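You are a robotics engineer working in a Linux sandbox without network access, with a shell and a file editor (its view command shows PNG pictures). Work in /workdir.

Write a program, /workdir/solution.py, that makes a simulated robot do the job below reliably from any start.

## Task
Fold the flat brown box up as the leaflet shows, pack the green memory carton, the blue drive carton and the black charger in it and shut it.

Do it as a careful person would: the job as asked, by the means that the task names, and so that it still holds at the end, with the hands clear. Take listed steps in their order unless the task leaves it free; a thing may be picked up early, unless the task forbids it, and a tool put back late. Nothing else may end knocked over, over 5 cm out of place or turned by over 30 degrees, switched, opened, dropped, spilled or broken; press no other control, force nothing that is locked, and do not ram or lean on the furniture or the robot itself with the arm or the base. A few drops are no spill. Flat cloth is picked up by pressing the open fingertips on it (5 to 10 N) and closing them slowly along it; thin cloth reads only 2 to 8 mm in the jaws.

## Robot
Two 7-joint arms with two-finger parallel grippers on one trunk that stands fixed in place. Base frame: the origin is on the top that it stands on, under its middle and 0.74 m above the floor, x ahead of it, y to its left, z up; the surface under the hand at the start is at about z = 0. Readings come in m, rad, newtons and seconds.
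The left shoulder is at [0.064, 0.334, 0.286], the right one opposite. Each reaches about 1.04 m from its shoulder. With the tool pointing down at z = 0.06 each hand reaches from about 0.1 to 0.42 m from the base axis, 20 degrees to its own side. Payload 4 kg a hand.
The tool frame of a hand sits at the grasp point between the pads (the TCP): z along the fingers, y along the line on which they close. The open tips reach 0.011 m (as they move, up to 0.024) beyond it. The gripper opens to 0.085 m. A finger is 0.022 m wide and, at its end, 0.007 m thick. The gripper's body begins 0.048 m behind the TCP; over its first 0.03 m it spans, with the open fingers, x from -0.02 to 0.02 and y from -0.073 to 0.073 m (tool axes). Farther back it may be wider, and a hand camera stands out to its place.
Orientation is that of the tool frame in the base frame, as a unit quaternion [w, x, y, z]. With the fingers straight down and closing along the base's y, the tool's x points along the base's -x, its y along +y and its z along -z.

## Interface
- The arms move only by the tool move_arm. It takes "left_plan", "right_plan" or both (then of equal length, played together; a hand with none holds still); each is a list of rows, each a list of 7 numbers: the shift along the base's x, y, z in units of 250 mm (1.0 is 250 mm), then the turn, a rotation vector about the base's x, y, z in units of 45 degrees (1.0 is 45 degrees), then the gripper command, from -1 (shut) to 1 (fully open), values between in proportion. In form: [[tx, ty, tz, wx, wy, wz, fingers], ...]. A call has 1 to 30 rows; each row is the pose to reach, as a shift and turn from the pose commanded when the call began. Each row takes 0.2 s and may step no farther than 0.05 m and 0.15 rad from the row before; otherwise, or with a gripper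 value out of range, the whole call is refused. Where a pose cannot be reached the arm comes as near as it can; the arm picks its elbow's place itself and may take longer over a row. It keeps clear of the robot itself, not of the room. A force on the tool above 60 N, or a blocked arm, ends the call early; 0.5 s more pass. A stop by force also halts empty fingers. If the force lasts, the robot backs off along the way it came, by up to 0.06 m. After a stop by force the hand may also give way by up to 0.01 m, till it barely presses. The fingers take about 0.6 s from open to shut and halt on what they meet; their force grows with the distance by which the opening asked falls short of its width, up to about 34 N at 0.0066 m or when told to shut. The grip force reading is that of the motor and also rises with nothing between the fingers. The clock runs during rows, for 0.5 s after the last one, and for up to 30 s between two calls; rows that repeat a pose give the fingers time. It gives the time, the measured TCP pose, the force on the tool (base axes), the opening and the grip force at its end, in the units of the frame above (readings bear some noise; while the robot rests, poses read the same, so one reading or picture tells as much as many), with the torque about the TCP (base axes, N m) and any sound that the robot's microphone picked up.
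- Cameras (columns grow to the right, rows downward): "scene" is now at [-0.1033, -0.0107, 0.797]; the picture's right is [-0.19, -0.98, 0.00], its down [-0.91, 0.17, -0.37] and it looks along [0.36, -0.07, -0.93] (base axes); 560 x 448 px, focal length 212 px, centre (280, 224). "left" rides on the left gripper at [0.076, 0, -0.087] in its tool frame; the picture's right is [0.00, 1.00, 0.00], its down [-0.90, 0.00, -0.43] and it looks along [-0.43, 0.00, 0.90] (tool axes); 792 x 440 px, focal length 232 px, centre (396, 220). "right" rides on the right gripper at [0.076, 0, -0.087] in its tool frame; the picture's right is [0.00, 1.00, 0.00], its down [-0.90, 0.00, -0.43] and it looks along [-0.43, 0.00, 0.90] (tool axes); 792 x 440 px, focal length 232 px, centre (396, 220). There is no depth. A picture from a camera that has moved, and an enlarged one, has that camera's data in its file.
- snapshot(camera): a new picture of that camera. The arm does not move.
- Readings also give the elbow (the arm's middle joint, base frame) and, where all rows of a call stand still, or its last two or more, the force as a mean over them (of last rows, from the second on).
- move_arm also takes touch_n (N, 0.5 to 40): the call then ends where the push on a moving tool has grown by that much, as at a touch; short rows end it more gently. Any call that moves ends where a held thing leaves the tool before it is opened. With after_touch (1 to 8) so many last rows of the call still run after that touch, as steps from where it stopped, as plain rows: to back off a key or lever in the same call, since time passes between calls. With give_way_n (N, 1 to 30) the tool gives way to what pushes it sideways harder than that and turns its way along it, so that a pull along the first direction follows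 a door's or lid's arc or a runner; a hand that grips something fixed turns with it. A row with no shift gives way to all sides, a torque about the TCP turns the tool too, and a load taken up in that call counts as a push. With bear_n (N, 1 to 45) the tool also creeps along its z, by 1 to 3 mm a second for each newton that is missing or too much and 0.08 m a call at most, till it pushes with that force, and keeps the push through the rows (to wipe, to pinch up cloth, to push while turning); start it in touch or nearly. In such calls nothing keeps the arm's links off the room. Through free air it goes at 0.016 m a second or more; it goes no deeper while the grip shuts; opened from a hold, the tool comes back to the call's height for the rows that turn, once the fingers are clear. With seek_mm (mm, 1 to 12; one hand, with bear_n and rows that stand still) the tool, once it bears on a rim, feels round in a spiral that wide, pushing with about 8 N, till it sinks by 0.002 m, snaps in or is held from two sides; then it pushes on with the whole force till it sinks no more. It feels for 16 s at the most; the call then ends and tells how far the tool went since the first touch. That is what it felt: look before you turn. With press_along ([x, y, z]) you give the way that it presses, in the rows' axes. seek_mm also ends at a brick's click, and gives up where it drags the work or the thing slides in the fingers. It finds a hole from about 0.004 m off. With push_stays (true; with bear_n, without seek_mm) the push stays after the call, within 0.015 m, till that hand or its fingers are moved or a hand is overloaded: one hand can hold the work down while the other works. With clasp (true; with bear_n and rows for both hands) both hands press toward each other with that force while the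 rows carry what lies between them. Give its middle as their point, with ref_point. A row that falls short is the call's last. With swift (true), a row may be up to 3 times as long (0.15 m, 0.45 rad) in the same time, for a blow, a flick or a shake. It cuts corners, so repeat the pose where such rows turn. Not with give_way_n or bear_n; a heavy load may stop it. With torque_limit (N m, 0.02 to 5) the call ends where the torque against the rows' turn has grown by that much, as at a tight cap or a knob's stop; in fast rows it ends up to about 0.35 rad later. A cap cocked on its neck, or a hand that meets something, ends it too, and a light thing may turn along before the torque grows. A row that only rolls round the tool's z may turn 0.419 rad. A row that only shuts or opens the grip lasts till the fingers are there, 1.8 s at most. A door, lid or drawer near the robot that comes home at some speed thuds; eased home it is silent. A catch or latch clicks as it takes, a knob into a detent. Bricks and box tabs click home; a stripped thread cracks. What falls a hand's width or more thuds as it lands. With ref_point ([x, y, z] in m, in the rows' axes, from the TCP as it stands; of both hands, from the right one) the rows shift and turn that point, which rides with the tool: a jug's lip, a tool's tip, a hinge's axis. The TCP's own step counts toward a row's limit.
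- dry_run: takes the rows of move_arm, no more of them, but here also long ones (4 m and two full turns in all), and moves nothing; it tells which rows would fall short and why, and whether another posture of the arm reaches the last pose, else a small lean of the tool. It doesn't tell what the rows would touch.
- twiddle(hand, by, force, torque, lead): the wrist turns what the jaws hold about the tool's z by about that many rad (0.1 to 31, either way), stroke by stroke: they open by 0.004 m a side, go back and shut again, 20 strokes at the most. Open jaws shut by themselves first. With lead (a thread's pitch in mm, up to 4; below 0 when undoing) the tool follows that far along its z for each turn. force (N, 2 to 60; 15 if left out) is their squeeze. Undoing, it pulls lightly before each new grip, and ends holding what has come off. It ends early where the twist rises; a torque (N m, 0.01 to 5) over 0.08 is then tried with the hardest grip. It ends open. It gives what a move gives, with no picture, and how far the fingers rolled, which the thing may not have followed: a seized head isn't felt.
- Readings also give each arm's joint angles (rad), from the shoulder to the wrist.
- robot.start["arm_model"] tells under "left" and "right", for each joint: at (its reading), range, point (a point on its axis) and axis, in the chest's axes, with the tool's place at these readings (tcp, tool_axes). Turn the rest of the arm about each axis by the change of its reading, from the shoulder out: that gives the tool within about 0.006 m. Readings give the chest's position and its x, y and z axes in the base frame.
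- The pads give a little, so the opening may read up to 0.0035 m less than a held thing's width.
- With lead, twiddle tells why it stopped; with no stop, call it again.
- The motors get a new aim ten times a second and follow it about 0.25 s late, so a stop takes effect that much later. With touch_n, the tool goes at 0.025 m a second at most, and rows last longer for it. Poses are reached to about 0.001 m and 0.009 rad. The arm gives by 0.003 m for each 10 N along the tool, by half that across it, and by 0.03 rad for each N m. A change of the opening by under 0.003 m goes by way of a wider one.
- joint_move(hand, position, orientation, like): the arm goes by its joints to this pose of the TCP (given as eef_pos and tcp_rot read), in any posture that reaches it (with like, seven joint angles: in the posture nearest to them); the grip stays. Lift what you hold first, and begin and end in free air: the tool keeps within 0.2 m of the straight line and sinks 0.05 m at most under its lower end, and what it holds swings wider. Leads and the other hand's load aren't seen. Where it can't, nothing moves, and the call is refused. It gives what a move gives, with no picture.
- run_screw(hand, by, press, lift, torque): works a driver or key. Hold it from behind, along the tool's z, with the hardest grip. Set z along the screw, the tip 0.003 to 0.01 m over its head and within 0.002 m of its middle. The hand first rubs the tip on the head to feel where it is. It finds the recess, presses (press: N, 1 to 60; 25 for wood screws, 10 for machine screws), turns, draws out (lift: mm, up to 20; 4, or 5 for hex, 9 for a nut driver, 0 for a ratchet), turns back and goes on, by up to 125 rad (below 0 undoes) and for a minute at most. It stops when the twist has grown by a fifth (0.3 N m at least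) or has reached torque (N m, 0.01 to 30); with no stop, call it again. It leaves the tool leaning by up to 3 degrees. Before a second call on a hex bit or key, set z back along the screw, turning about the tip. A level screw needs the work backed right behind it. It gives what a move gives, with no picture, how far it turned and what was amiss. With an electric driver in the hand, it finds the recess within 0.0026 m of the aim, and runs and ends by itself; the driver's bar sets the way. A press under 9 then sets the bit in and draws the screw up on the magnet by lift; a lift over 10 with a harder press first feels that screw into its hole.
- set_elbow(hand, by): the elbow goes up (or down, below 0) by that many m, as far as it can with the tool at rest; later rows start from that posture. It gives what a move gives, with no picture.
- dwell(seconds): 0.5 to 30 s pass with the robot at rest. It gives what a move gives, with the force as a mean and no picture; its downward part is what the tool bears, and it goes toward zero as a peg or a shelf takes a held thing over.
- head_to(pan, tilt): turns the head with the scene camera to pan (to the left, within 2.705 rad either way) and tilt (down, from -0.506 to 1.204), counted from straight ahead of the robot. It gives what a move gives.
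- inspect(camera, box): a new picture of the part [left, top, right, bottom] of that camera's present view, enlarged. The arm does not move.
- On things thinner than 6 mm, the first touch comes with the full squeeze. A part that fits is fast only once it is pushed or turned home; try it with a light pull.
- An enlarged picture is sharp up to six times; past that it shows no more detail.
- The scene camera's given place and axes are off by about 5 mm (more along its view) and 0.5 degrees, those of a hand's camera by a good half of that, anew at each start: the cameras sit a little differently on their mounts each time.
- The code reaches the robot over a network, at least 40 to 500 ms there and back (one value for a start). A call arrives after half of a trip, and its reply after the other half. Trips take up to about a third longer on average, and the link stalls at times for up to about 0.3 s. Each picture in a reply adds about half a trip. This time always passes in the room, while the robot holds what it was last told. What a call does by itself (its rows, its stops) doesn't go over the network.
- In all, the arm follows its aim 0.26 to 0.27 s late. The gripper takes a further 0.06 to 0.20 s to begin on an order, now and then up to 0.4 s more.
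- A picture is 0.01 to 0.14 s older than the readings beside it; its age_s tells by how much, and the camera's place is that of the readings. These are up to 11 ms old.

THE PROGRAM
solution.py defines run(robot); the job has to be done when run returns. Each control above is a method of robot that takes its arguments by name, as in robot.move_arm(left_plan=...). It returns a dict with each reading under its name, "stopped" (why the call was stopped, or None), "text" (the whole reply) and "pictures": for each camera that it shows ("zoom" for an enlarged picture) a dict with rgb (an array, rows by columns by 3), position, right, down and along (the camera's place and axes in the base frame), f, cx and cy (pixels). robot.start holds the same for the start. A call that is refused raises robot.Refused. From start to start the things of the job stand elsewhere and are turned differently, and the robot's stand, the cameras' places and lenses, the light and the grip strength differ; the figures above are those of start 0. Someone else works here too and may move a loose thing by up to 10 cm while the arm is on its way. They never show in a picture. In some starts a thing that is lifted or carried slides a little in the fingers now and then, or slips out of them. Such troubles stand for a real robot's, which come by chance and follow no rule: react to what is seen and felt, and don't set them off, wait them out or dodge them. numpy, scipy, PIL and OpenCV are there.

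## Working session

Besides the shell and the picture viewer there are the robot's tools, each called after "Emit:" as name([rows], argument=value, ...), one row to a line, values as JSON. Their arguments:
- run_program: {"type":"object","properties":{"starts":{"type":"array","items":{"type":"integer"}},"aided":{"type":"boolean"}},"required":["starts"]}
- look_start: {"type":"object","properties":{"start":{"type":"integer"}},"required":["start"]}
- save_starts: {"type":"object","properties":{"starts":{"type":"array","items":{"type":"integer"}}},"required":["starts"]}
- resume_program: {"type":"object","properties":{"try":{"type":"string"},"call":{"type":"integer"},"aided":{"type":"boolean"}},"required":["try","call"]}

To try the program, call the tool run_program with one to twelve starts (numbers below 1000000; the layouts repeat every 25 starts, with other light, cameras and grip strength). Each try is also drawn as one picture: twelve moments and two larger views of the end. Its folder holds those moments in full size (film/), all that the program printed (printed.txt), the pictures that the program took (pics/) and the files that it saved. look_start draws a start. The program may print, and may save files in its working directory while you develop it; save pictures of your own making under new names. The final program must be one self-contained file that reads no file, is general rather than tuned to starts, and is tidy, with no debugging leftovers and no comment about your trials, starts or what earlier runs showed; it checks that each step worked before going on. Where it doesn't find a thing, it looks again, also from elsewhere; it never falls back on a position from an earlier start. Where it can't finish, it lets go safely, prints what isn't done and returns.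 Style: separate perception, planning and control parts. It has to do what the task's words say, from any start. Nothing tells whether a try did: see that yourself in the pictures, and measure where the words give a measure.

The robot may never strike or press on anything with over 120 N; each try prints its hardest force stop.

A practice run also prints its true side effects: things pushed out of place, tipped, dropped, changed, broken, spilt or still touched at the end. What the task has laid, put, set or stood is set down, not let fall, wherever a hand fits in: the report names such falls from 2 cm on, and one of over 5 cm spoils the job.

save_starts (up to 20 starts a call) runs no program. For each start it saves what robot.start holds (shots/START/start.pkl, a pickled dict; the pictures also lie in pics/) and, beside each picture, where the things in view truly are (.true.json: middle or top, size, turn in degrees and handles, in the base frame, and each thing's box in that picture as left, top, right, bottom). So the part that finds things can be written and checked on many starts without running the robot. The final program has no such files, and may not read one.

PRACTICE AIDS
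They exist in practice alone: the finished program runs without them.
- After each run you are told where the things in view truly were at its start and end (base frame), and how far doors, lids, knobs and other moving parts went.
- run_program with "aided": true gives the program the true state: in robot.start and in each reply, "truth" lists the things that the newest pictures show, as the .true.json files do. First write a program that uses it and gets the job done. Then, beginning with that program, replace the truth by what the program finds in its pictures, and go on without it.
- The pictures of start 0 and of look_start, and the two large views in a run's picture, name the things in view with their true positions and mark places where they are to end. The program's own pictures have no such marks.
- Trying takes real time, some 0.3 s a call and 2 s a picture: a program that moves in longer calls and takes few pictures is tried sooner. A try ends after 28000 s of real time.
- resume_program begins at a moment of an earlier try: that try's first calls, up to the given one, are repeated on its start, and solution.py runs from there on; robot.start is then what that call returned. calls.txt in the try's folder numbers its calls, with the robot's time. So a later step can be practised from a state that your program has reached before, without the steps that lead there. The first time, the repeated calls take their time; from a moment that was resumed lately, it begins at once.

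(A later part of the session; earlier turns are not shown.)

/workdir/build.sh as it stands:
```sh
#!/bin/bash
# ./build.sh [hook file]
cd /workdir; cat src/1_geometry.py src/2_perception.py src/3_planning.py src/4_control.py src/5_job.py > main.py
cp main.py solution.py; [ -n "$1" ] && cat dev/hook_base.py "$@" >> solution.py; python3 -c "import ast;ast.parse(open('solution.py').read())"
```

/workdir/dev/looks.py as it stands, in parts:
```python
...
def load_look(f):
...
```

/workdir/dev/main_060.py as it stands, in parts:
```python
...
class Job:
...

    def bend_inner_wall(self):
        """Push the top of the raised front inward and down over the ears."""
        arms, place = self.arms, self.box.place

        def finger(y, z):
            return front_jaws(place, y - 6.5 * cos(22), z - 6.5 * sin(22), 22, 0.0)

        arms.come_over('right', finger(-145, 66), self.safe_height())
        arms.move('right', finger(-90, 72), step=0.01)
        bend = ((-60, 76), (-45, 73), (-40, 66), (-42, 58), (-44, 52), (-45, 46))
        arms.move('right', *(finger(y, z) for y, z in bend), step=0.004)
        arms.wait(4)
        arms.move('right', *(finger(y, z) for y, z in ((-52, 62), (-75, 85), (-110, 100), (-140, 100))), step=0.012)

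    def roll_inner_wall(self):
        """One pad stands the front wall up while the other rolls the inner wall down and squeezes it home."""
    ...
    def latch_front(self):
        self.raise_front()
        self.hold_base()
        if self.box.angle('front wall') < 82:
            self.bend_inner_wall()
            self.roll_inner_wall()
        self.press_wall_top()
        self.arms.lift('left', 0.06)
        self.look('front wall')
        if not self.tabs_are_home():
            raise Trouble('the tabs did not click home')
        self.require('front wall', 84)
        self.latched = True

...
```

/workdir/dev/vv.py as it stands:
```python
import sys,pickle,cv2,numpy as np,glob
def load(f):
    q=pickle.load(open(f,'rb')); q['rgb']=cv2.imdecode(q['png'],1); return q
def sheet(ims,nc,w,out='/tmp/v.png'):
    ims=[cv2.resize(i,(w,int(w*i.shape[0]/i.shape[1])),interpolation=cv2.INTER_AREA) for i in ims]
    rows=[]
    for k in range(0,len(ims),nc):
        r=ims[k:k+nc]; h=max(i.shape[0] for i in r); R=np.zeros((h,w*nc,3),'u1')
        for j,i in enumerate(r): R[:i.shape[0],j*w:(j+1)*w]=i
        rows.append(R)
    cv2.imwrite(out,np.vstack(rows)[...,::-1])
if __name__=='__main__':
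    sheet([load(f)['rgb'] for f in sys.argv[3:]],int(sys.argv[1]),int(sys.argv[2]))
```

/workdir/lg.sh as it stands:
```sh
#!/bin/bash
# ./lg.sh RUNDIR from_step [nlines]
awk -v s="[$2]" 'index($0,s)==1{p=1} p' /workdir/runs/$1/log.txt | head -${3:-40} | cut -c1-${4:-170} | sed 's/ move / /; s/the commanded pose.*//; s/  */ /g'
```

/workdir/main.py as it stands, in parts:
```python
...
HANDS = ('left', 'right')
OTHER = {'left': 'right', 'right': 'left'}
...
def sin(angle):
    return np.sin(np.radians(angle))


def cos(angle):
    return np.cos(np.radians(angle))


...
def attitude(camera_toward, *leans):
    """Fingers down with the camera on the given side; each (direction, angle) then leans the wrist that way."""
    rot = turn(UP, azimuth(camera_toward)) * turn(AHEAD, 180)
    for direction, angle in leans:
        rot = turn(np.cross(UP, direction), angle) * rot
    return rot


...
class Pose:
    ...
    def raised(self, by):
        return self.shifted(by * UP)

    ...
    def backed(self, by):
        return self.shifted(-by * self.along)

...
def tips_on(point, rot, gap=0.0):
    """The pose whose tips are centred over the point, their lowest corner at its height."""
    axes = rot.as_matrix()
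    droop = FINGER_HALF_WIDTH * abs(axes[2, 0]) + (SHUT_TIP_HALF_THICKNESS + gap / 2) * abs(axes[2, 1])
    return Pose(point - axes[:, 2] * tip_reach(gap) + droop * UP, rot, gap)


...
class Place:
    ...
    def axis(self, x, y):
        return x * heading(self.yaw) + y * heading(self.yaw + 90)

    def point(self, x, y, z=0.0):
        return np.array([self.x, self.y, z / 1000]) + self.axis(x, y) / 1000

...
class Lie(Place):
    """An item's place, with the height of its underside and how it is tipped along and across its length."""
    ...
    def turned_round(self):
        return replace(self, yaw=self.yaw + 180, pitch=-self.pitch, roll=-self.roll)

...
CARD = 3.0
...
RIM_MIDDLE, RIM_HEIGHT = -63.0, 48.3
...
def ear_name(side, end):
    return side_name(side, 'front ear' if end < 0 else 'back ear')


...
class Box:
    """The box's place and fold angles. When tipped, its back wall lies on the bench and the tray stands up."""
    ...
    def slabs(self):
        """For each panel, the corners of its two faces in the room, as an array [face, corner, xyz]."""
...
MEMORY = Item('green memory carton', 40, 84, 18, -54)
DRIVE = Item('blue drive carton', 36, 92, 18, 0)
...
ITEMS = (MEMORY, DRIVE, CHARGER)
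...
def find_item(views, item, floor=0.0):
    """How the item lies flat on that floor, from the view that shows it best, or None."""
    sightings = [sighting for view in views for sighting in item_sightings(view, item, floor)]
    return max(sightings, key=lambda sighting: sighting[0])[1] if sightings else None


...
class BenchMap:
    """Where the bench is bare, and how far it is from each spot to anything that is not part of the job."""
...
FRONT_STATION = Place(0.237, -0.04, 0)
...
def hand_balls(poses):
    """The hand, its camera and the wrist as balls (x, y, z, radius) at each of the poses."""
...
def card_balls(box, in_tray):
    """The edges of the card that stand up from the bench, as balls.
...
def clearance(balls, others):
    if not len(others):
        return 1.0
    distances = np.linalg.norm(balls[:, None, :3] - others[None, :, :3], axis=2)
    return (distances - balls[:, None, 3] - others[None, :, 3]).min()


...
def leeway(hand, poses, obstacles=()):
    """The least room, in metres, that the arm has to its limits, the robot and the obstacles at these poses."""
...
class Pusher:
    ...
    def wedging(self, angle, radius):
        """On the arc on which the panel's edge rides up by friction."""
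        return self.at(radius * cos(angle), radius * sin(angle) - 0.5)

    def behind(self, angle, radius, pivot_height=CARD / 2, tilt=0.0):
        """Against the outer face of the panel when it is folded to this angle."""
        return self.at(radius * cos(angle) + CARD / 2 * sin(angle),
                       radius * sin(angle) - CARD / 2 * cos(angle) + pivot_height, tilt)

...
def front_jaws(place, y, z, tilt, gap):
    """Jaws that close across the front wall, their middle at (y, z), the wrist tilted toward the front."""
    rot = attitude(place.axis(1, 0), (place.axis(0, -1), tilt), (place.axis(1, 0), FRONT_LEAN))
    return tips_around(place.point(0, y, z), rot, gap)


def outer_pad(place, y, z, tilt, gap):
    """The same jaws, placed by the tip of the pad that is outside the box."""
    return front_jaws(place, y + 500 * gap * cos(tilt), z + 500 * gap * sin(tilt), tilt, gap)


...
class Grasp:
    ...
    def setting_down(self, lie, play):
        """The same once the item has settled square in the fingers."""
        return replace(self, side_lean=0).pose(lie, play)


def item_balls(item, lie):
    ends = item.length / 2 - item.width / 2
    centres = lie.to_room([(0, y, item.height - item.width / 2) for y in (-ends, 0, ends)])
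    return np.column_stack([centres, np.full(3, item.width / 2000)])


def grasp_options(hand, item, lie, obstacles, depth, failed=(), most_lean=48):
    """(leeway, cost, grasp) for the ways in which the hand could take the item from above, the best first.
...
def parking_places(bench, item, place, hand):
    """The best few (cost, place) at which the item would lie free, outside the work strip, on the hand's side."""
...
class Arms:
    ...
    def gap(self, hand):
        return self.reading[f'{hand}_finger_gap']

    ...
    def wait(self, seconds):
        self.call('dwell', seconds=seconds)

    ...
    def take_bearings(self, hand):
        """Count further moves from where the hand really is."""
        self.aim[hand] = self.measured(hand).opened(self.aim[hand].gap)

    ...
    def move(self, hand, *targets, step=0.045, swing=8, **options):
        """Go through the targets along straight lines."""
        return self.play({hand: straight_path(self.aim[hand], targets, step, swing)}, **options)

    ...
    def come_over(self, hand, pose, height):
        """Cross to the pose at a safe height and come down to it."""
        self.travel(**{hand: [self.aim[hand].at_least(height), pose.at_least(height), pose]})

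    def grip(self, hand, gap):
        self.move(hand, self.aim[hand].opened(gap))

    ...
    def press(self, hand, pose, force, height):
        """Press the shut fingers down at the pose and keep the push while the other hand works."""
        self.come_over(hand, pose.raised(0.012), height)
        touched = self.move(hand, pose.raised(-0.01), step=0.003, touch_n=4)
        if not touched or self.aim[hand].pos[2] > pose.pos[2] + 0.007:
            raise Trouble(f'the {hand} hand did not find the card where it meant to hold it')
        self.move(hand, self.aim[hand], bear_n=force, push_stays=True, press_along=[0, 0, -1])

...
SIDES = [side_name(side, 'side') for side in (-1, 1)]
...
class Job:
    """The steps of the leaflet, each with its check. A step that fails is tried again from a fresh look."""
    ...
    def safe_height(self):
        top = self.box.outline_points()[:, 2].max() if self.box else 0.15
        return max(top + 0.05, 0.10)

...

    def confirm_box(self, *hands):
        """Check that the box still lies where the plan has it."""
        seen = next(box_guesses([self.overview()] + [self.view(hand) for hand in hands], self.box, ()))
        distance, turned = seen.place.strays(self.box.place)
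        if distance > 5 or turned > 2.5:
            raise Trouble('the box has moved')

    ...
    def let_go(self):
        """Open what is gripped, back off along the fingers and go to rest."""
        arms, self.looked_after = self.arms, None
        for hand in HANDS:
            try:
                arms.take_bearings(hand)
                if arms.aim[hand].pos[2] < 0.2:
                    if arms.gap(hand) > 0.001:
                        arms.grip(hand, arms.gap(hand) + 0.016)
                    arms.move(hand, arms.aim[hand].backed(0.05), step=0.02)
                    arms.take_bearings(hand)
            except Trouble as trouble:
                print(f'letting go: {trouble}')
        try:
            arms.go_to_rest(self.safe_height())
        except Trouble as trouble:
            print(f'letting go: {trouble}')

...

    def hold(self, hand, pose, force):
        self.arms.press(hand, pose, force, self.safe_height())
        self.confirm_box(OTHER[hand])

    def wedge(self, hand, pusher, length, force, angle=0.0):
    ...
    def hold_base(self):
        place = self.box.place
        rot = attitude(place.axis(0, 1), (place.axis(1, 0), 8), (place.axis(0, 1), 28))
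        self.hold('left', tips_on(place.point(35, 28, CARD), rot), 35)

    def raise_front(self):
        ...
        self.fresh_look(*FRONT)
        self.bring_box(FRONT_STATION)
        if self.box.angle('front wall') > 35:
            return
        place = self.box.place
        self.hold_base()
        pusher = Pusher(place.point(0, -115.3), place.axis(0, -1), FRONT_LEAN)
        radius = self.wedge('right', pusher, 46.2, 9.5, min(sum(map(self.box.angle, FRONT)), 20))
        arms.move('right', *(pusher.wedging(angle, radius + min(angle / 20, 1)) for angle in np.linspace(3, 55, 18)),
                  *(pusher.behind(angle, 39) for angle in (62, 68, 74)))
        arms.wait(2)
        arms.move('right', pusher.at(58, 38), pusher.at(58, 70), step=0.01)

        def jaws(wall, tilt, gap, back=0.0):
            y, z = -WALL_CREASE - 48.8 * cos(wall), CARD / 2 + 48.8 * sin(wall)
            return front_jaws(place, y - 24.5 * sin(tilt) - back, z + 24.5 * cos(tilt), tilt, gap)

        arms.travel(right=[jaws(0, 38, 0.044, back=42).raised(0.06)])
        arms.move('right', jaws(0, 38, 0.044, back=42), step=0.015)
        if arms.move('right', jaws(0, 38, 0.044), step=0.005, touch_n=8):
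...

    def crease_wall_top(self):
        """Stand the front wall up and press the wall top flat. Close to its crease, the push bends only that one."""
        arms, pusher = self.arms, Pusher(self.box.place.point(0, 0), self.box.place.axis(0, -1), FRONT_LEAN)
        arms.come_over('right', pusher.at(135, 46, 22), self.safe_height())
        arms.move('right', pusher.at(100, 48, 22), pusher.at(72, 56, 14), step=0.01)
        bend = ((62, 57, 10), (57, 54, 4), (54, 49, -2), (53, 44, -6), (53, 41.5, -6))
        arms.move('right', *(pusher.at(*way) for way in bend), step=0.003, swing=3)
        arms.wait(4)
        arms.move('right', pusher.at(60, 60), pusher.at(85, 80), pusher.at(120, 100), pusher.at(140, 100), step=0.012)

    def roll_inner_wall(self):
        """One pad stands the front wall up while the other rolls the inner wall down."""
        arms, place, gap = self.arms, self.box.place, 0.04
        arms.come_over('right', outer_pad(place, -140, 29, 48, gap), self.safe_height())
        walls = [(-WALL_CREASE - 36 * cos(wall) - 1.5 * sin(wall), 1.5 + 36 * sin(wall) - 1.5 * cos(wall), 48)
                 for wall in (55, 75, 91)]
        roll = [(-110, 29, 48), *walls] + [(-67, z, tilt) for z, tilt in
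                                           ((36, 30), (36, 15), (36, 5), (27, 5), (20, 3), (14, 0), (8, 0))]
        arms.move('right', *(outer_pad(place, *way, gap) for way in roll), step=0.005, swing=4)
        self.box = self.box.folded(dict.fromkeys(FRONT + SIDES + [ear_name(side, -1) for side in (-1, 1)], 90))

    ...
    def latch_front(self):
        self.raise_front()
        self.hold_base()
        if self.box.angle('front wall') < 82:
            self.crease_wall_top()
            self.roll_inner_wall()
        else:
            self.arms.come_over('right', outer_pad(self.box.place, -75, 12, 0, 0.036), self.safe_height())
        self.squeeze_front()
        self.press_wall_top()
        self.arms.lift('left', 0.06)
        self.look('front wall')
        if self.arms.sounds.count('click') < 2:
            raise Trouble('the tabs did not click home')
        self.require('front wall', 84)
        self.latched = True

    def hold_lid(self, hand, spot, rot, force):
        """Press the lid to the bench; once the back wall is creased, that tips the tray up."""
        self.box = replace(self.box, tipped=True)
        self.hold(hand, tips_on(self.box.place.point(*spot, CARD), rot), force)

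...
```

```bash
cd /workdir; ./lg.sh 060_start1 9 26 150 | grep -E "wedge|raise_front"; grep -n "def wedge" -A17 dev/main_060.py; grep -n "def raise_front" -A18 dev/main_060.py | tail -9; grep -c click runs/060_start1/log.txt; grep -E "bend_inner" runs/060_start1/log.txt | cut -c1-200
```

```text
246 wedge:1565 l[252,220,33] F[0,0,1] g0.0 | [0.245, 0.04] 180.0 
247 wedge:1566 l[252,222,24] F[1,0,1] g0.0 | [0.245, 0.04] 180.0 
248 dwel wedge:1567 l[252,222,24] F[0,0,1] g0.0 r[285,2,28] F[-1,-6,36] g0.0 | [0.245, 0.04] 180.0 
249 wedge:1570 l[252,213,24] F[0,0,3] g0.0 | [0.245, 0.04] -180.0 
250 dwel wedge:1571 l[252,213,24] F[0,1,2] g0.0 r[285,2,28] F[-1,-7,36] g0.0 | [0.245, 0.04] -180.0 
251 wedge:1570 l[252,212,24] F[2,7,1] g0.0 | [0.245, 0.04] -180.0 
252 dwel wedge:1571 l[251,212,24] F[0,7,1] g0.0 r[285,2,28] F[-1,-7,37] g0.0 | [0.245, 0.04] -180.0 
253 wedge:1570 l[251,212,24] F[2,8,0] g0.0 | [0.245, 0.04] -180.0 
254 dwel wedge:1571 l[251,212,24] F[1,7,1] g0.0 r[285,2,28] F[-1,-6,36] g0.0 | [0.245, 0.04] -180.0 
255 raise_front:1643 l[251,186,66] F[-1,10,11] g0.0 | [0.245, 0.04] -180.0 wt=22 iw=44
256 dwel raise_front:1645 l[251,185,66] F[0,9,10] g0.0 r[285,2,28] F[-1,-7,36] g0.0 | [0.245, 0.04] -180.0 wt=20 iw=47
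257 raise_front:1646 l[252,228,94] F[0,0,0] g0.0 | [0.245, 0.04] -180.0 wt=8 iw=22
258 raise_front:1652 l[251,229,96] F[1,1,1] g43.5 | [0.245, 0.04] -180.0 
259 raise_front:1653 l[248,228,37] F[-1,1,1] g43.5 | [0.245, 0.04] -180.0 
1562:    def wedge(self, hand, pusher, length, force, angle=0.0):
1563-        """Push the fingers against the free edge of a panel till it will ride up; returns the radius reached."""
1564-        arms, low = self.arms, max((length - 10) * sin(angle) - 4, -0.5)
1565-        arms.come_over(hand, pusher.at(length + 8, low + 7), self.safe_height())
1566-        arms.move(hand, pusher.at(length + 8, low), step=0.003)
1567-        idle = arms.steady_force(hand) @ pusher.out
1568-        radius = length - 3
1569-        while radius > length - 16:
1570-            arms.move(hand, pusher.at(radius * cos(angle), low), step=0.003)
1571-            push = arms.steady_force(hand) @ pusher.out - idle
1572-            if push > force - 1.5:
1573-                return radius
1574-            radius -= min(4, (force - push) / 2.5)
1575-        if angle < 5:
1576-            raise Trouble('the fingers did not meet the edge of the card')
1577-        return length - 10
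1578-
1579-    def fold_panel(self, hand, pusher, name, length, force, top, seconds):
1642-        radius = self.wedge('right', pusher, 46.2, 8, min(sum(map(self.box.angle, FRONT)), 20))
1643-        arms.move('right', *(pusher.wedging(angle, radius) for angle in np.linspace(3, 55, 18)),
1644-                  *(pusher.behind(angle, 39) for angle in (62, 68, 74)))
1645-        arms.wait(2)
1646-        arms.move('right', pusher.at(58, 38), pusher.at(58, 70), step=0.01)
1647-
1648-        def jaws(wall, tilt, gap, back=0.0):
1649-            y, z = -WALL_CREASE - 48.8 * cos(wall), CARD / 2 + 48.8 * sin(wall)
1650-            return front_jaws(place, y - 24.5 * sin(tilt) - back, z + 24.5 * cos(tilt), tilt, gap)
1
278 move bend_inner_wall:1674 l[252,202,84] F[0,0,0] g0.0   | [0.245, 0.04] -180.0 
279 move bend_inner_wall:1675 l[251,147,93] F[-1,0,0] g0.0   | [0.245, 0.04] -180.0 fw=65 wt=9 iw=14
280 move bend_inner_wall:1677 l[252,101,71] F[-2,0,12] g0.0   | [0.245, 0.04] -180.0 rs=89 ls=89 rfe=90 lfe=90 fw=85 wt=82 iw=32
281 dwel bend_inner_wall:1678 l[252,101,70] F[-1,1,10] g0.0 r[284,4,28] F[-2,-4,34] g0.0   | [0.246, 0.04] -180.0 wt=87 iw=30
282 move bend_inner_wall:1679 l[251,196,120] F[1,0,0] g0.0   | [0.246, 0.04] -180.0 rs=81 ls=80 rfe=87 lfe=84 fw=53 wt=48 iw=15
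```

```bash
cd /workdir; for s in 102 114 119 122; do echo "== $s"; grep -E "rbe=|lbe=" runs/064_start$s/log.txt | tail -12 | awk '{printf "%s %s ", $1,$3; for(i=4;i<=NF;i++) if($i ~ /^(rbe|lbe|bw|l)=/) printf "%s ", $i; printf "; "}'; echo; done; ./lg.sh 064_start119 11 30 170 | tail -18; echo; for r in runs/06[23]_*; do grep -A3 "^\[11\]" $r/looks.txt | head -2 | tail -1; python3 - "$r" <<'E'
import pickle,sys,os
f=sys.argv[1]+'/state/11.pkl'
if os.path.exists(f):
    T=pickle.load(open(f,'rb'))['T']; print(sys.argv[1],[round(T[k]['now']) for k in('left back ear','right back ear')])
E
done 2>/dev/null | grep runs
```

```text
== 102
97 fold_panel:1810 lbe=-2 ; 98 fold_panel:1811 lbe=-4 ; 99 fold_panel:1812 lbe=-1 ; 129 fold_ear:1839 rbe=150 ; 131 fold_ear:1841 rbe=88 ; 161 fold_ear:1839 lbe=150 ; 163 fold_ear:1841 lbe=85 ; 201 raise_front:1880 rbe=86 ; 215 crease_wall_top:1891 rbe=84 ; 227 let_go:1598 rbe=73 ; 310 fold_back_wall:1987 bw=19 rbe=76 l=44 ; 311 fold_back_wall:1988 bw=33 rbe=83 l=33 ; 
== 114
98 fold_panel:1811 lbe=-5 ; 99 fold_panel:1812 lbe=-1 ; 129 fold_ear:1839 rbe=152 ; 131 fold_ear:1841 rbe=88 ; 161 fold_ear:1839 lbe=152 ; 163 fold_ear:1841 lbe=89 ; 201 raise_front:1880 bw=2 rbe=87 ; 202 raise_front:1881 rbe=84 ; 222 roll_inner_wall:1906 rbe=82 ; 227 let_go:1598 rbe=72 ; 368 fold_back_wall:1987 l=50 rbe=75 ; 369 fold_back_wall:1988 l=14 rbe=88 ; 
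== 119
79 fold_panel:1811 rbe=-2 ; 118 fold_panel:1810 lbe=-2 ; 119 fold_panel:1811 lbe=-4 ; 120 fold_panel:1812 lbe=-1 ; 150 fold_ear:1839 rbe=149 ; 152 fold_ear:1841 rbe=87 ; 189 fold_ear:1839 lbe=150 ; 191 fold_ear:1841 lbe=86 ; 240 hold:1779 rbe=84 ; 263 let_go:1598 rbe=70 ; 360 fold_back_wall:1987 rbe=72 bw=14 l=47 ; 361 fold_back_wall:1988 rbe=80 bw=25 l=40 ; 
== 122
106 fold_panel:1810 lbe=-2 ; 107 fold_panel:1811 lbe=-4 ; 108 fold_panel:1812 lbe=-1 ; 138 fold_ear:1839 rbe=149 ; 140 fold_ear:1841 rbe=87 ; 170 fold_ear:1839 lbe=151 ; 172 fold_ear:1841 lbe=88 ; 237 let_go:1598 rbe=73 ; 336 fold_back_wall:1987 rbe=76 bw=18 l=42 ; 337 fold_back_wall:1988 rbe=83 bw=32 l=33 ; 387 fold_back_wall:1987 rbe=91 lbe=92 ; 389 fold_back_wall:1989 rbe=87 bw=49 lbe=88 l=2 ; 
357 pinch_tray:1968 r[352,-181,74] F[0,0,-1] g40.2 | [0.251, -0.12] 0.0 
358 pinch_tray:1969 r[351,-136,42] F[0,0,-1] g40.2 | [0.251, -0.12] 0.0 
359 pinch_tray:1970 r[352,-136,42] F[1,1,0] g2.9 | [0.25, -0.12] 0.0 rs=90
360 fold_back_wall:1987 r[355,-12,92] F[1,-12,26] g3.2 | [0.255, -0.067] 2.0 iw=94 wt=85 rs=88 rbe=72 bw=14 l=47
361 dwel fold_back_wall:1988 l[176,91,26] F[-4,4,24] g0.2 r[355,-13,86] F[3,-11,14] g3.2 | [0.255, -0.068] 2.0 rbe=80 bw=25 l=40
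362 fold_back_wall:1989 r[349,-74,88] F[-5,8,-7] g3.2 | [0.247, -0.112] 0.0 bw=-8 l=26 llw=2
363 release_tray:1973 r[349,-74,85] F[0,0,1] g40.0 stopped in row 1 (left hand): the force on the tool passed its limit a | [0.248, -0.119] 0.0 bw=-2 l=13
364 let_go:1598 l[177,89,76] F[1,0,0] g0.2 | [0.248, -0.122] -1.0 l=15
365 let_go:1597 r[349,-74,85] F[0,0,0] g55.9 | [0.248, -0.122] -1.0 
366 let_go:1598 r[347,-78,135] F[0,0,0] g55.9 | [0.248, -0.122] -1.0 
367 let_go:1603 l[359,270,212] F[0,0,0] g0.2 r[360,-270,209] F[1,1,0] g0.0 | [0.248, -0.122] -1.0 
 #370 look (248,-121,-0.4) wt 99/84 bw -1/-2
371 hold:1779 l[175,90,41] F[0,-2,0] g0.2 | [0.248, -0.121] -1.0 
372 hold:1779 l[175,92,27] F[0,0,0] g0.2 stopped in row 6 (left hand): the force on the tool changed by as much | [0.248, -0.119] -1.0 
373 hold:1779 l[175,92,26] F[1,3,16] g0.2 | [0.248, -0.119] -1.0 
376 let_go:1598 l[174,92,69] F[0,-1,0] g0.2 | [0.248, -0.122] -1.0 
377 let_go:1603 l[359,271,209] F[1,0,0] g0.2 | [0.248, -0.122] -1.0 
 #380 look (248,-121,-0.4) wt 99/84 bw -0/-2

runs/062_start104 [87, 82]
runs/062_start105 [78, 86]
runs/062_start106 [87, 82]
runs/062_start108 [81, 87]
runs/062_start109 [88, 80]
runs/062_start20 [82, 87]
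runs/062_start3 [83, 84]
runs/063_start110 [88, 83]
runs/063_start111 [81, 88]
runs/063_start113 [87, 81]
runs/063_start115 [86, 83]
```

```bash
cd /workdir
python3 - <<'E'
import re
p='/workdir/src/5_job.py'; s=open(p).read()
a=s.index("    def crease_wall_top(self):"); b=s.index("    def roll_inner_wall(self):")
s=s[:a]+'''    def bend_inner_wall(self):
        """Push the top of the raised front inward and down over the ears."""
        arms, place = self.arms, self.box.place

        def finger(y, z):
            return front_jaws(place, y - 6.5 * cos(22), z - 6.5 * sin(22), 22, 0.0)

        arms.come_over('right', finger(-145, 66), self.safe_height())
        arms.move('right', finger(-90, 72), step=0.01)
        bend = ((-60, 76), (-45, 73), (-40, 66), (-42, 58), (-44, 52), (-45, 46))
        arms.move('right', *(finger(y, z) for y, z in bend), step=0.004)
        arms.wait(4)
        arms.move('right', *(finger(y, z) for y, z in ((-52, 62), (-75, 85), (-110, 100), (-140, 100))), step=0.012)

'''+s[b:]
s=s.replace("self.crease_wall_top()","self.bend_inner_wall()")
s=s.replace('''        arms.move('right', *(pusher.wedging(angle, radius + min(angle / 20, 1)) for angle in np.linspace(3, 55, 18)),
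                  *(pusher.behind(angle, 39) for angle in (62, 68, 74)))
        arms.wait(2)
''','''        arms.move('right', *(pusher.wedging(angle, radius + angle / 22) for angle in np.linspace(3, 60, 20)))
        arms.wait(2)
''')
s=s.replace('''                if arms.aim[hand].pos[2] < 0.2:
                    if arms.gap(hand) > 0.001:
                        arms.grip(hand, arms.gap(hand) + 0.016)
                    arms.move(hand, arms.aim[hand].backed(0.05), step=0.02)
                    arms.take_bearings(hand)
''','''                if arms.aim[hand].pos[2] < 0.2 and arms.gap(hand) > 0.001:
                    arms.grip(hand, arms.gap(hand) + 0.016)
                    arms.move(hand, arms.aim[hand].backed(0.05), step=0.02)
                    arms.take_bearings(hand)
''')
s=s.replace('''    def confirm_box(self, *hands):''','''    def confirm_box(self, *hands, slack=5):''').replace("if distance > 5 or turned > 2.5:","if distance > slack or turned > slack / 2:")
s=s.replace('''    def hold(self, hand, pose, force):
        self.arms.press(hand, pose, force, self.safe_height())
        self.confirm_box(OTHER[hand])
''','''    def hold(self, hand, pose, force, slack=5):
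        self.arms.press(hand, pose, force, self.safe_height())
        self.confirm_box(OTHER[hand], slack=slack)
''')
s=s.replace("self.hold(hand, tips_on(self.box.place.point(*spot, CARD), rot), force)","self.hold(hand, tips_on(self.box.place.point(*spot, CARD), rot), force, slack=14)")
open(p,'w').write(s)
E
./build.sh; python3 - <<'E'
import sys; sys.path.insert(0,'/workdir')
from main import *
b=Box(FRONT_STATION,{**dict.fromkeys(SIDES,80),**{ear_name(s,e):87 for s in(-1,1) for e in(-1,1)}})
pl=b.place
for nm in('right back ear','left back ear'):
  sl=b.slabs()[nm][1]; pts=np.linspace(sl,np.roll(sl,1,0),15).reshape(-1,3); pts=np.column_stack([pts,np.zeros(len(pts))])
  for X,Y,lr in((35,28,8),(25,28,8),(15,28,8),(5,28,8),(0,28,8),(10,28,0),(-5,28,8),(15,20,8),(0,20,8)):
    rot=attitude(pl.axis(0,1),(pl.axis(1,0),lr),(pl.axis(0,1),28)); p=tips_on(pl.point(X,Y,CARD),rot)
    R=[front_jaws(pl,RIM_MIDDLE,22,0,0.0),outer_pad(pl,-67,8,0,0.04),front_jaws(pl,-51,44,22,0),outer_pad(pl,-67,36,5,0.04)]
    print(nm,X,Y,lr,'ear %.0f'%(1000*clearance(hand_balls([p]),pts)),'leeway %.0f'%(1000*leeway('left',[p,p.raised(.06)])),'other %.0f'%(1000*clearance(hand_balls([p]),hand_balls(R))))
E
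```

```text
right back ear 35 28 8 ear -7 leeway 42 other 15
right back ear 25 28 8 ear -5 leeway 41 other 14
right back ear 15 28 8 ear 1 leeway 40 other 13
right back ear 5 28 8 ear 4 leeway 39 other 13
right back ear 0 28 8 ear 5 leeway 38 other 13
right back ear 10 28 0 ear 10 leeway 19 other 14
right back ear -5 28 8 ear 7 leeway 37 other 14
right back ear 15 20 8 ear 2 leeway 39 other 5
right back ear 0 20 8 ear 7 leeway 37 other 5
left back ear 35 28 8 ear 48 leeway 42 other 15
left back ear 25 28 8 ear 40 leeway 41 other 14
left back ear 15 28 8 ear 33 leeway 40 other 13
left back ear 5 28 8 ear 26 leeway 39 other 13
left back ear 0 28 8 ear 23 leeway 38 other 13
left back ear 10 28 0 ear 18 leeway 19 other 14
left back ear -5 28 8 ear 21 leeway 37 other 14
left back ear 15 20 8 ear 33 leeway 39 other 5
left back ear 0 20 8 ear 23 leeway 37 other 5
```

```bash
cd /workdir; for s in 117 123 116 112; do echo "== $s"; ./lg.sh 064_start$s 2 40 170 | grep -v "look:\|let_go" | head -24; done; cat /tmp/g.py; grep -n "def load_look" -A22 dev/looks.py
```

```text
== 117
[2] #15 t32 r23 clear the bench
16 take:1641 l[230,254,90] F[0,0,0] g77.3 | [0.207, 0.038] 69.0 
18 take:1645 l[231,260,61] F[0,0,0] g63.5 | [0.207, 0.038] 69.0 
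19 take:1646 l[230,262,30] F[0,0,0] g63.5 | [0.207, 0.038] 69.0 
20 take:1648 l[230,262,30] F[-1,0,0] g41.9 | [0.207, 0.038] 69.0 
21 set_down:1656 l[307,311,67] F[-1,1,-2] g41.9 | [0.207, 0.038] 69.0 
22 set_down:1660 l[308,308,30] F[0,0,2] g41.9 stopped in row 10 (left hand): the force on the tool changed by as muc | [0.207, 0.038] 69.0 
23 set_down:1663 l[308,308,30] F[0,0,1] g51.9 | [0.207, 0.038] 69.0 
24 set_down:1664 l[308,309,91] F[1,0,0] g51.9 | [0.207, 0.038] 69.0 
 #28 look (208,38,68.5) err 0.9,0.2,-0.5
 #31 look (208,38,68.5) err 0.9,0.2,-0.5
 #34 look (208,38,68.5) err 0.9,0.2,-0.5
 #37 look (208,38,68.5) err 0.9,0.2,-0.5
 #40 look (208,38,68.5) err 0.9,0.2,-0.5
 #43 look (208,38,68.5) err 0.9,0.2,-0.5
== 123
[2] #15 t34 r26 clear the bench
16 take:1641 r[320,-360,88] F[0,0,0] g76.3 | [0.21, -0.06] 79.0 
18 take:1645 r[321,-362,54] F[0,0,1] g62.3 | [0.21, -0.06] 79.0 
19 take:1646 r[322,-362,27] F[0,0,0] g62.3 | [0.21, -0.06] 79.0 
20 take:1648 r[322,-362,28] F[0,0,0] g39.3 | [0.21, -0.06] 79.0 
21 set_down:1656 r[302,-377,67] F[0,0,0] g39.3 | [0.21, -0.06] 79.0 
22 set_down:1660 r[301,-377,27] F[-1,0,1] g39.3 stopped in row 10 (right hand): the force on the tool changed by as mu | [0.21, -0.06] 79.0 
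23 set_down:1663 r[301,-377,27] F[0,0,0] g49.3 | [0.21, -0.06] 79.0 
24 set_down:1664 r[301,-377,88] F[0,0,1] g49.3 | [0.21, -0.06] 79.0 
 #28 look (211,-60,78.5) err 0.7,-0.1,-0.5
29 take:1641 l[160,231,90] F[1,0,0] g77.5 | [0.21, -0.06] 79.0 
31 take:1645 l[163,231,60] F[0,1,0] g63.6 | [0.21, -0.06] 79.0 
32 take:1646 l[163,231,28] F[1,0,-1] g63.6 | [0.21, -0.06] 79.0 
33 take:1648 l[163,231,28] F[1,1,0] g42.0 | [0.21, -0.06] 79.0 
34 set_down:1656 l[302,308,68] F[0,0,-2] g42.0 | [0.21, -0.06] 79.0 
35 set_down:1660 l[298,308,28] F[1,0,1] g42.0 stopped in row 10 (left hand): the force on the tool changed by as muc | [0.21, -0.06] 79.0 
36 set_down:1663 l[299,308,28] F[0,-1,-1] g51.3 | [0.21, -0.06] 79.0 
37 set_down:1664 l[299,308,88] F[0,0,-1] g51.3 | [0.21, -0.06] 79.0 
 #41 look (211,-60,78.5) err 0.6,-0.3,-0.5
 #44 look (211,-60,78.5) err 0.6,-0.3,-0.5
 #47 look (211,-60,78.5) err 0.6,-0.3,-0.5
 #50 look (211,-60,78.5) err 0.6,-0.3,-0.5
 #53 look (211,-60,78.5) err 0.6,-0.3,-0.5
 #56 look (211,-60,78.5) err 0.6,-0.3,-0.5
== 116
[2] #15 t27 r22 clear the bench
16 take:1641 r[176,-284,89] F[0,0,-1] g76.3 | [0.248, -0.078] 62.0 
18 take:1645 r[175,-284,56] F[0,0,1] g62.1 | [0.248, -0.078] 62.0 
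19 take:1646 r[175,-283,30] F[0,0,0] g62.1 | [0.248, -0.078] 62.0 
20 take:1648 r[175,-283,30] F[0,0,4] g39.4 | [0.248, -0.078] 62.0 
21 set_down:1656 r[299,-377,70] F[0,0,1] g39.4 | [0.248, -0.078] 62.0 
22 set_down:1660 r[301,-378,31] F[-1,-1,1] g39.4 stopped in row 10 (right hand): the force on the tool changed by as mu | [0.248, -0.078] 62.0 
23 set_down:1663 r[301,-376,31] F[0,0,0] g49.4 | [0.248, -0.078] 62.0 
24 set_down:1664 r[302,-376,90] F[0,0,0] g49.4 | [0.248, -0.078] 62.0 
 #28 look (249,-79,62.4) err 0.9,-0.7,0.4
29 take:1641 l[196,216,88] F[0,0,0] g77.8 | [0.248, -0.078] 62.0 
31 take:1645 l[198,221,61] F[1,0,0] g64.6 | [0.248, -0.078] 62.0 
32 take:1646 l[198,221,29] F[-1,-1,1] g64.6 | [0.248, -0.078] 62.0 
33 take:1648 l[198,221,29] F[0,-1,1] g42.2 | [0.248, -0.078] 62.0 
34 set_down:1656 l[310,308,69] F[1,0,-2] g42.2 | [0.248, -0.078] 62.0 
35 set_down:1660 l[307,308,29] F[0,0,0] g42.2 stopped in row 10 (left hand): the force on the tool changed by as muc | [0.248, -0.078] 62.0 
36 set_down:1663 l[307,308,29] F[0,0,0] g51.2 | [0.248, -0.078] 62.0 
37 set_down:1664 l[306,308,90] F[0,1,0] g51.2 | [0.248, -0.078] 62.0 
 #41 look (249,-79,62.4) err 1.0,-0.7,0.4
42 take:1641 r[58,-198,114] F[-1,0,0] g72.1 | [0.248, -0.078] 62.0 
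43 take:1641 r[16,-188,90] F[0,-1,0] g72.1 | [0.248, -0.078] 62.0 
45 take:1645 r[18,-188,55] F[0,0,0] g58.0 | [0.248, -0.078] 62.0 
46 take:1646 r[19,-187,29] F[0,0,1] g58.0 | [0.248, -0.078] 62.0 
47 take:1648 r[19,-187,30] F[0,0,2] g35.5 | [0.248, -0.078] 62.0 
== 112
[2] #15 t29 r24 clear the bench
16 take:1641 r[288,-315,88] F[-1,0,1] g76.3 | [0.213, 0.012] 103.0 
18 take:1645 r[287,-315,54] F[0,1,0] g62.2 | [0.213, 0.012] 103.0 
19 take:1646 r[287,-314,28] F[0,0,0] g62.2 | [0.213, 0.012] 103.0 
20 take:1648 r[287,-314,28] F[0,-1,1] g39.2 | [0.213, 0.012] 103.0 
21 set_down:1656 r[303,-377,69] F[0,-1,0] g39.2 | [0.213, 0.012] 103.0 
22 set_down:1660 r[302,-376,28] F[0,0,1] g39.2 stopped in row 10 (right hand): the force on the tool changed by as mu | [0.213, 0.012] 103.0 
23 set_down:1663 r[302,-376,28] F[0,0,-1] g48.9 | [0.213, 0.012] 103.0 
24 set_down:1664 r[304,-377,89] F[0,-1,0] g48.9 | [0.213, 0.012] 103.0 
 #28 look (212,12,103.0) err -0.7,-0.1,0.0
29 take:1641 l[318,245,86] F[0,0,0] g78.1 | [0.213, 0.012] 103.0 
31 take:1645 l[319,245,59] F[0,0,0] g64.3 | [0.213, 0.012] 103.0 
32 take:1646 l[318,245,28] F[0,0,-1] g64.3 | [0.213, 0.012] 103.0 
33 take:1648 l[318,245,28] F[0,1,0] g41.8 | [0.213, 0.012] 103.0 
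34 set_down:1656 l[301,307,67] F[-1,0,-1] g41.8 | [0.213, 0.012] 103.0 
35 set_down:1660 l[303,307,28] F[0,0,1] g41.8 stopped in row 10 (left hand): the force on the tool changed by as muc | [0.213, 0.012] 103.0 
36 set_down:1663 l[303,307,28] F[0,0,0] g51.3 | [0.213, 0.012] 103.0 
37 set_down:1664 l[303,308,88] F[0,0,0] g51.3 | [0.213, 0.012] 103.0 
 #41 look (212,12,103.0) err -0.7,-0.0,0.0
42 take:1641 r[-17,-221,90] F[1,0,0] g72.1 | [0.213, 0.012] 103.0 
44 take:1645 r[-13,-219,56] F[0,0,0] g58.0 | [0.213, 0.012] 103.0 
45 take:1646 r[-13,-219,29] F[0,0,0] g58.0 | [0.213, 0.012] 103.0 
46 take:1648 r[-14,-218,29] F[0,2,-1] g0.2 | [0.213, 0.012] 103.0 
 #52 look (212,12,103.0) err -0.7,-0.1,0.0
import sys; sys.path.insert(0,'/workdir/dev')
from looks import *
import json
for s in range(25):
    T={}
    for f in glob.glob('shots/%d/pics/*.true.json'%s)+glob.glob('shots/%d/*.true.json'%s):
        d=json.load(open(f)); d=d if isinstance(d,list) else d.get('things',d)
        for t in d: T[t['name']]=t
    o=[]
    for it in ITEMS:
        if it.name not in T: continue
        t=T[it.name]; l=Lie(*t['centre'][:2],t['yaw']+90*(t['size'][0]>t['size'][1]))
        h='left' if l.y>0 else 'right'
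        r,c,g=grasp_options(h,it,l,wall_balls((-0.8,0.8)),it.height-4)[0]
        if r<0.02 or g.shift or g.side_lean: o.append('%s %.0f s%d c%d l%d sl%d'%(it.name[:3],1000*r,g.shift,g.camera,g.lean,g.side_lean))
    if o: print(s,o)
4:def load_look(f):
5-    st,free,T=pickle.load(open(f,'rb')); n=int(os.path.basename(f)[:4]); d=os.path.dirname(f)
6-    C=Cameras.__new__(Cameras); C.bench,C.errors=st['cam']; V=[]; P=[]
7-    for k in (n-2,n-1,n):
8-        p=vv.load('%s/%04d.pkl'%(d,k)); cam=p['camera']
9-        if st['mir']: p=Mirror.reflect_picture(Mirror,p); cam=OTHER.get(cam,cam)
10-        V.append(C.view(cam,p)); P.append(p)
11-    mir=st['mir']; t=T.get('flat brown box'); tb=None
12-    if t:
13-        sw=lambda n: n.replace('left','#').replace('right','left').replace('#','right') if mir else n
14-        tb=Box(Place(t['centre'][0],-t['centre'][1] if mir else t['centre'][1],180-t['yaw'] if mir else t['yaw']),{sw(n):v['now'] for n,v in T.items() if 'now' in v and sw(n) in PANELS})
15-    return V,P,Box(Place(*st['box'][:3]),*st['box'][3:]),free,tb,T,st
16-def draw(V,P,box):
17-    out=[]
18-    for v,p in zip(V,P):
19-        im=np.ascontiguousarray((255*(p['rgb']/255)**.7).astype('u1'))
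20-        for s in box.slabs().values(): cv2.polylines(im,[np.round(v.project(s[1])*16).astype('i4')],True,(255,0,255),1,cv2.LINE_AA,4)
21-        out.append(im)
22-    return out
23-if __name__=='__main__':
24-    ims=[]
25-    for f in sys.argv[1:]:
26-        V,P,b,*_=load_look(f); ims+=draw(V,P,b)
```

```bash
cd /workdir; sed -i "s/self.hold('left', tips_on(place.point(35, 28, CARD), rot), 35)/self.hold('left', tips_on(place.point(5, 28, CARD), rot), 35)/" src/5_job.py; ./build.sh; ./lg.sh 064_start116 2 44 170 | tail -12; cat > /tmp/h.py <<'E'
import sys; sys.path.insert(0,'/workdir/dev')
from looks import *
import main
class FakeArms:
    moves=0
def job_at(f):
    V,P,b,free,tb,T,st=load_look(f)
    j=Job.__new__(Job); j.views=V; j.box=b; j.walls=st['rest']['walls']; j.lies={}; j.fallen={}; j.failed_grasps=[]; j.packed=set()
    j.lies={i:Lie(*st['places'][i.name]) for i in ITEMS if i.name in st['places']}
    for it in ITEMS:
        l=find_item(V,it)
        if l: j.lies[it]=l
    return j,T
if __name__=='__main__':
  for f,it in (('runs/064_start117/v/0028.look',MEMORY),('runs/064_start123/v/0041.look',DRIVE),(sorted(glob.glob('runs/064_start116/v/*.look'))[-1],DRIVE)):
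    j,T=job_at(f); lie=j.lies[it]; print(f,lie,j.walls[:2,1])
    bench=BenchMap(j.views,j.box,j.lies,it); goals={h:parking_places(bench,it,lie,h) for h in HANDS}
    print({h:[(round(g.x,2),round(g.y,3)) for c,g in v] for h,v in goals.items()})
    others=[item_balls(o,a) for o,a in j.lies.items() if o is not it]
    obs=np.concatenate([j.walls,card_balls(j.box,False),*others])
    for r,c,g in grasp_options('right',it,lie,obs,it.height-4)[:3]:
        print('%.0f'%(1000*r),g.shift,g.camera,g.lean,g.side_lean,[round(1000*leeway('right',[g.setting_down(w,9).raised(b) for b in(0,.04,.08,.12)],np.concatenate([j.walls,card_balls(j.box,True)]))) for _,go in goals['right'][:1] for w in(go,go.turned_round())])
E
python3 /tmp/h.py
```

```text
43 take:1641 r[16,-188,90] F[0,-1,0] g72.1 | [0.248, -0.078] 62.0 
45 take:1645 r[18,-188,55] F[0,0,0] g58.0 | [0.248, -0.078] 62.0 
46 take:1646 r[19,-187,29] F[0,0,1] g58.0 | [0.248, -0.078] 62.0 
47 take:1648 r[19,-187,30] F[0,0,2] g35.5 | [0.248, -0.078] 62.0 
48 set_down:1656 r[122,-242,70] F[0,0,0] g0.0 stopped in row 15 (right hand): the held thing left the tool; the comm | [0.248, -0.078] 62.0 
49 let_go:1598 r[140,-229,114] F[0,0,-1] g0.0 | [0.248, -0.078] 62.0 
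50 let_go:1603 r[361,-270,210] F[1,0,1] g0.0 | [0.248, -0.078] 62.0 
 #53 look (249,-79,62.4) err 0.9,-0.6,0.4
 #56 look (249,-79,62.4) err 0.9,-0.6,0.4
 #59 look (249,-79,62.4) err 0.9,-0.6,0.4
 #62 look (249,-79,62.4) err 0.9,-0.6,0.4
 #65 look (249,-79,62.4) err 0.9,-0.6,0.4
runs/064_start117/v/0028.look Lie(x=np.float64(0.1580469207763672), y=np.float64(-0.29962921142578125), yaw=np.float64(20.77695655822754), floor=0.0, pitch=0.0, roll=0.0) [-50.724  50.636]
{'left': [(np.float64(0.3), np.float64(0.387)), (np.float64(0.29), np.float64(0.387)), (np.float64(0.31), np.float64(0.387)), (np.float64(0.3), np.float64(0.397))], 'right': [(np.float64(0.3), np.float64(-0.377)), (np.float64(0.29), np.float64(-0.377)), (np.float64(0.31), np.float64(-0.377)), (np.float64(0.3), np.float64(-0.387))]}
15 -24 -1 -40 0 [-194, -59]
16 -24 -1 -44 0 [-195, -82]
17 -24 1 -36 8 [-193, -35]
runs/064_start123/v/0041.look Lie(x=np.float64(0.10245271301269532), y=np.float64(-0.22771894836425782), yaw=np.float64(70.12488555908203), floor=0.0, pitch=0.0, roll=0.0) [-50.804  50.588]
{'left': [(np.float64(0.3), np.float64(0.385)), (np.float64(0.29), np.float64(0.385)), (np.float64(0.31), np.float64(0.385)), (np.float64(0.3), np.float64(0.395))], 'right': [(np.float64(0.3), np.float64(-0.445)), (np.float64(0.31), np.float64(-0.445)), (np.float64(0.32), np.float64(-0.445)), (np.float64(0.33), np.float64(-0.445))]}
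23 -24 -1 -40 0 [-128, -58]
11 0 1 -44 0 [-130, -59]
21 -24 -1 -44 0 [-129, -82]
runs/064_start116/v/0065.look Lie(x=np.float64(0.078641357421875), y=np.float64(-0.24212928771972655), yaw=np.float64(89.66851806640625), floor=0.0, pitch=0.0, roll=0.0) [-50.804  50.592]
{'left': [(np.float64(0.3), np.float64(0.385)), (np.float64(0.29), np.float64(0.385)), (np.float64(0.31), np.float64(0.385)), (np.float64(0.3), np.float64(0.395))], 'right': [(np.float64(0.35), np.float64(-0.445)), (np.float64(0.33), np.float64(-0.445)), (np.float64(0.35), np.float64(-0.455)), (np.float64(0.34), np.float64(-0.445))]}
14 -24 -1 -40 0 [-117, -105]
15 -24 -1 -44 0 [-125, -128]
2 0 1 -44 0 [-116, -106]
```

```bash
cd /workdir; git status >/dev/null 2>&1 && echo git; grep -n "def bend_inner_wall\|point(5, 28" src/5_job.py; python3 - <<'E'
import json,glob
for s in range(25):
    T={}
    for f in glob.glob('shots/%d/pics/*.true.json'%s)+glob.glob('shots/%d/*.true.json'%s):
        d=json.load(open(f)); d=d if isinstance(d,list) else d.get('things',d)
        for t in d: T[t['name']]=t
    print(s,T['flat brown box']['yaw'],[(n,t.get('centre'),t.get('size')) for n,t in T.items() if 'flat brown' not in n and 'carton' not in n and 'charger' not in n])
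E
cat dev/maps.py | head -30
```

```text
417:        self.hold('left', tips_on(place.point(5, 28, CARD), rot), 35)
453:    def bend_inner_wall(self):
0 -84.0 [('hole punch lever', [0.52, -0.592, 0.058], None), ('leaflet', [0.533, -0.134, 0.133], [0.42, 0.193, 0.265]), ('hole punch', [0.53, -0.59, 0.019], [0.115, 0.105, 0.038]), ('rubber stamp', [0.56, -0.45, 0.039], [0.062, 0.032, 0.078])]
1 -88.0 [('duct tape', [0.53, 0.61, 0.024], [0.115, 0.115, 0.048]), ('leaflet', [0.527, 0.172, 0.133], [0.42, 0.193, 0.265]), ('rubber stamp', [0.56, -0.15, 0.039], [0.062, 0.032, 0.078]), ('small screwdriver', [0.231, 0.739, 0.076], [0.019, 0.019, 0.136]), ('screwdriver stand', [0.23, 0.74, 0.023], [0.068, 0.066, 0.046])]
2 93.0 []
3 80.0 [('screw rack', [0.24, -0.605, 0.007], [0.13, 0.04, 0.013])]
4 65.0 []
5 -106.0 [('leaflet', [0.534, 0.045, 0.133], [0.42, 0.193, 0.265]), ('rubber stamp', [0.56, -0.35, 0.039], [0.062, 0.032, 0.078]), ('hole punch lever', [0.52, -0.492, 0.058], None), ('duct tape', [0.53, 0.41, 0.024], [0.115, 0.115, 0.048])]
6 76.0 [('screw rack', [0.24, -0.605, 0.007], [0.13, 0.04, 0.013]), ('small screwdriver', [0.119, -0.589, 0.076], [0.019, 0.019, 0.136])]
7 96.0 []
8 -87.0 [('hole punch lever', [0.52, -0.592, 0.058], None), ('hole punch', [0.53, -0.59, 0.019], [0.115, 0.105, 0.038]), ('rubber stamp', [0.56, -0.45, 0.039], [0.062, 0.032, 0.078]), ('leaflet', [0.529, -0.175, 0.133], [0.42, 0.193, 0.265]), ('duct tape', [0.53, 0.31, 0.024], [0.115, 0.115, 0.048])]
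9 63.0 []
10 119.0 [('bracket screw', [0.24, -0.621, 0.014], [0.007, 0.007, 0.008]), ('small screwdriver', [0.12, -0.589, 0.076], [0.019, 0.019, 0.136]), ('screw rack', [0.24, -0.605, 0.007], [0.13, 0.04, 0.013])]
11 -89.0 [('leaflet', [0.531, -0.038, 0.133], [0.42, 0.193, 0.265]), ('duct tape', [0.53, 0.41, 0.024], [0.115, 0.115, 0.048]), ('rubber stamp', [0.56, -0.35, 0.039], [0.062, 0.032, 0.078]), ('small screwdriver', [0.231, 0.539, 0.076], [0.019, 0.019, 0.136])]
12 103.0 []
13 119.0 []
14 107.0 [('screw rack', [0.24, -0.605, 0.007], [0.13, 0.04, 0.013]), ('small screwdriver', [0.12, -0.589, 0.076], [0.019, 0.019, 0.136]), ('screwdriver stand', [0.12, -0.59, 0.023], [0.068, 0.066, 0.046])]
15 74.0 []
16 62.0 [('screw rack', [0.24, -0.605, 0.007], [0.13, 0.04, 0.013]), ('small screwdriver', [0.119, -0.589, 0.076], [0.019, 0.019, 0.136])]
17 69.0 []
18 -95.0 [('leaflet', [0.532, -0.069, 0.133], [0.42, 0.193, 0.265]), ('duct tape', [0.53, 0.41, 0.024], [0.115, 0.115, 0.048]), ('rubber stamp', [0.56, -0.35, 0.039], [0.062, 0.032, 0.078])]
19 89.0 []
20 -89.0 [('leaflet', [0.533, 0.099, 0.133], [0.42, 0.193, 0.265]), ('small screwdriver', [0.231, 0.639, 0.076], [0.019, 0.019, 0.136]), ('duct tape', [0.53, 0.51, 0.024], [0.115, 0.115, 0.048]), ('screwdriver stand', [0.23, 0.64, 0.023], [0.068, 0.066, 0.046])]
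21 86.0 [('small screwdriver', [0.12, -0.589, 0.076], [0.019, 0.019, 0.136]), ('screwdriver stand', [0.12, -0.59, 0.023], [0.068, 0.066, 0.046])]
22 73.0 [('bracket screw', [0.24, -0.589, 0.014], [0.007, 0.007, 0.008]), ('screw rack', [0.24, -0.605, 0.007], [0.13, 0.04, 0.013])]
23 79.0 [('small screwdriver', [0.12, -0.589, 0.076], [0.019, 0.019, 0.136]), ('bracket screw', [0.24, -0.653, 0.014], [0.007, 0.007, 0.008]), ('screw rack', [0.24, -0.605, 0.007], [0.13, 0.04, 0.013]), ('screwdriver stand', [0.12, -0.59, 0.023], [0.068, 0.066, 0.046])]
24 66.0 []
import sys,json,glob,numpy as np,cv2
sys.path.insert(0,'dev'); from rect import *
ims=[]
for s in range(25):
    p=load(f'shots/{s}/pics/000_scene.png')
    res=0.004
    # view: up = +x, left = +y
    im=rect(p,(0,0),-90,(-0.62,0.62),(-0.2,0.62),res,0.0).copy()
    def px(x,y): return (int((0.62-y)/res),int((0.62-x)/res))
    T={}
    for f in glob.glob(f'shots/{s}/pics/*.true.json'):
        for t in json.load(open(f))['things']: T[t['name']]=t
    for n,t in T.items():
        if 'size' in t and 'centre' in t:
            c=np.array(t['centre'][:2]); a=np.radians(t['yaw']); u=np.array([np.cos(a),np.sin(a)]); v=np.array([-u[1],u[0]])
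            q=[px(*(c+u*i*t['size'][0]/2+v*j*t['size'][1]/2)) for i,j in((1,1),(1,-1),(-1,-1),(-1,1))]
            cv2.polylines(im,[np.array(q)],True,(255,255,0),1)
    for x in (0,0.1,0.2,0.3,0.4):
        for y in np.arange(-0.4,0.41,0.1): cv2.circle(im,px(x,y),1,(255,0,0),-1)
    for y in (-0.33,0.33): cv2.circle(im,px(0.06,y),int(0.046/res),(255,0,255),1)
    cv2.circle(im,px(0,0),int(0.05/res),(255,0,255),1)
    cv2.putText(im,str(s),(3,16),0,0.6,(255,0,0),2)
    ims.append(im)
W=np.vstack([np.hstack(ims[i*5:i*5+5]) for i in range(5)])
Image.fromarray(W).save('/tmp/v.png'); print(W.shape)
```

```bash
cd /workdir; ls runs/064_start112/v | sed -n 14,40p | tr '\n' ' '; python3 dev/vv.py 3 520 runs/064_start112/v/00{43,50,51,52,54,57,60,63,66}.pkl 2>&1 | tail -2
```

```text
0040.pkl 0041.look 0041.pkl 0043.pkl 0050.pkl 0051.pkl 0052.look 0052.pkl 0054.pkl 0057.pkl 0060.pkl 0063.pkl 0066.pkl 0069.pkl 0071.pkl 0072.pkl 0073.look 0073.pkl 0075.pkl 0078.pkl 0081.pkl 0084.pkl 0087.pkl 0090.pkl 0092.pkl 0093.pkl 0094.look 
```

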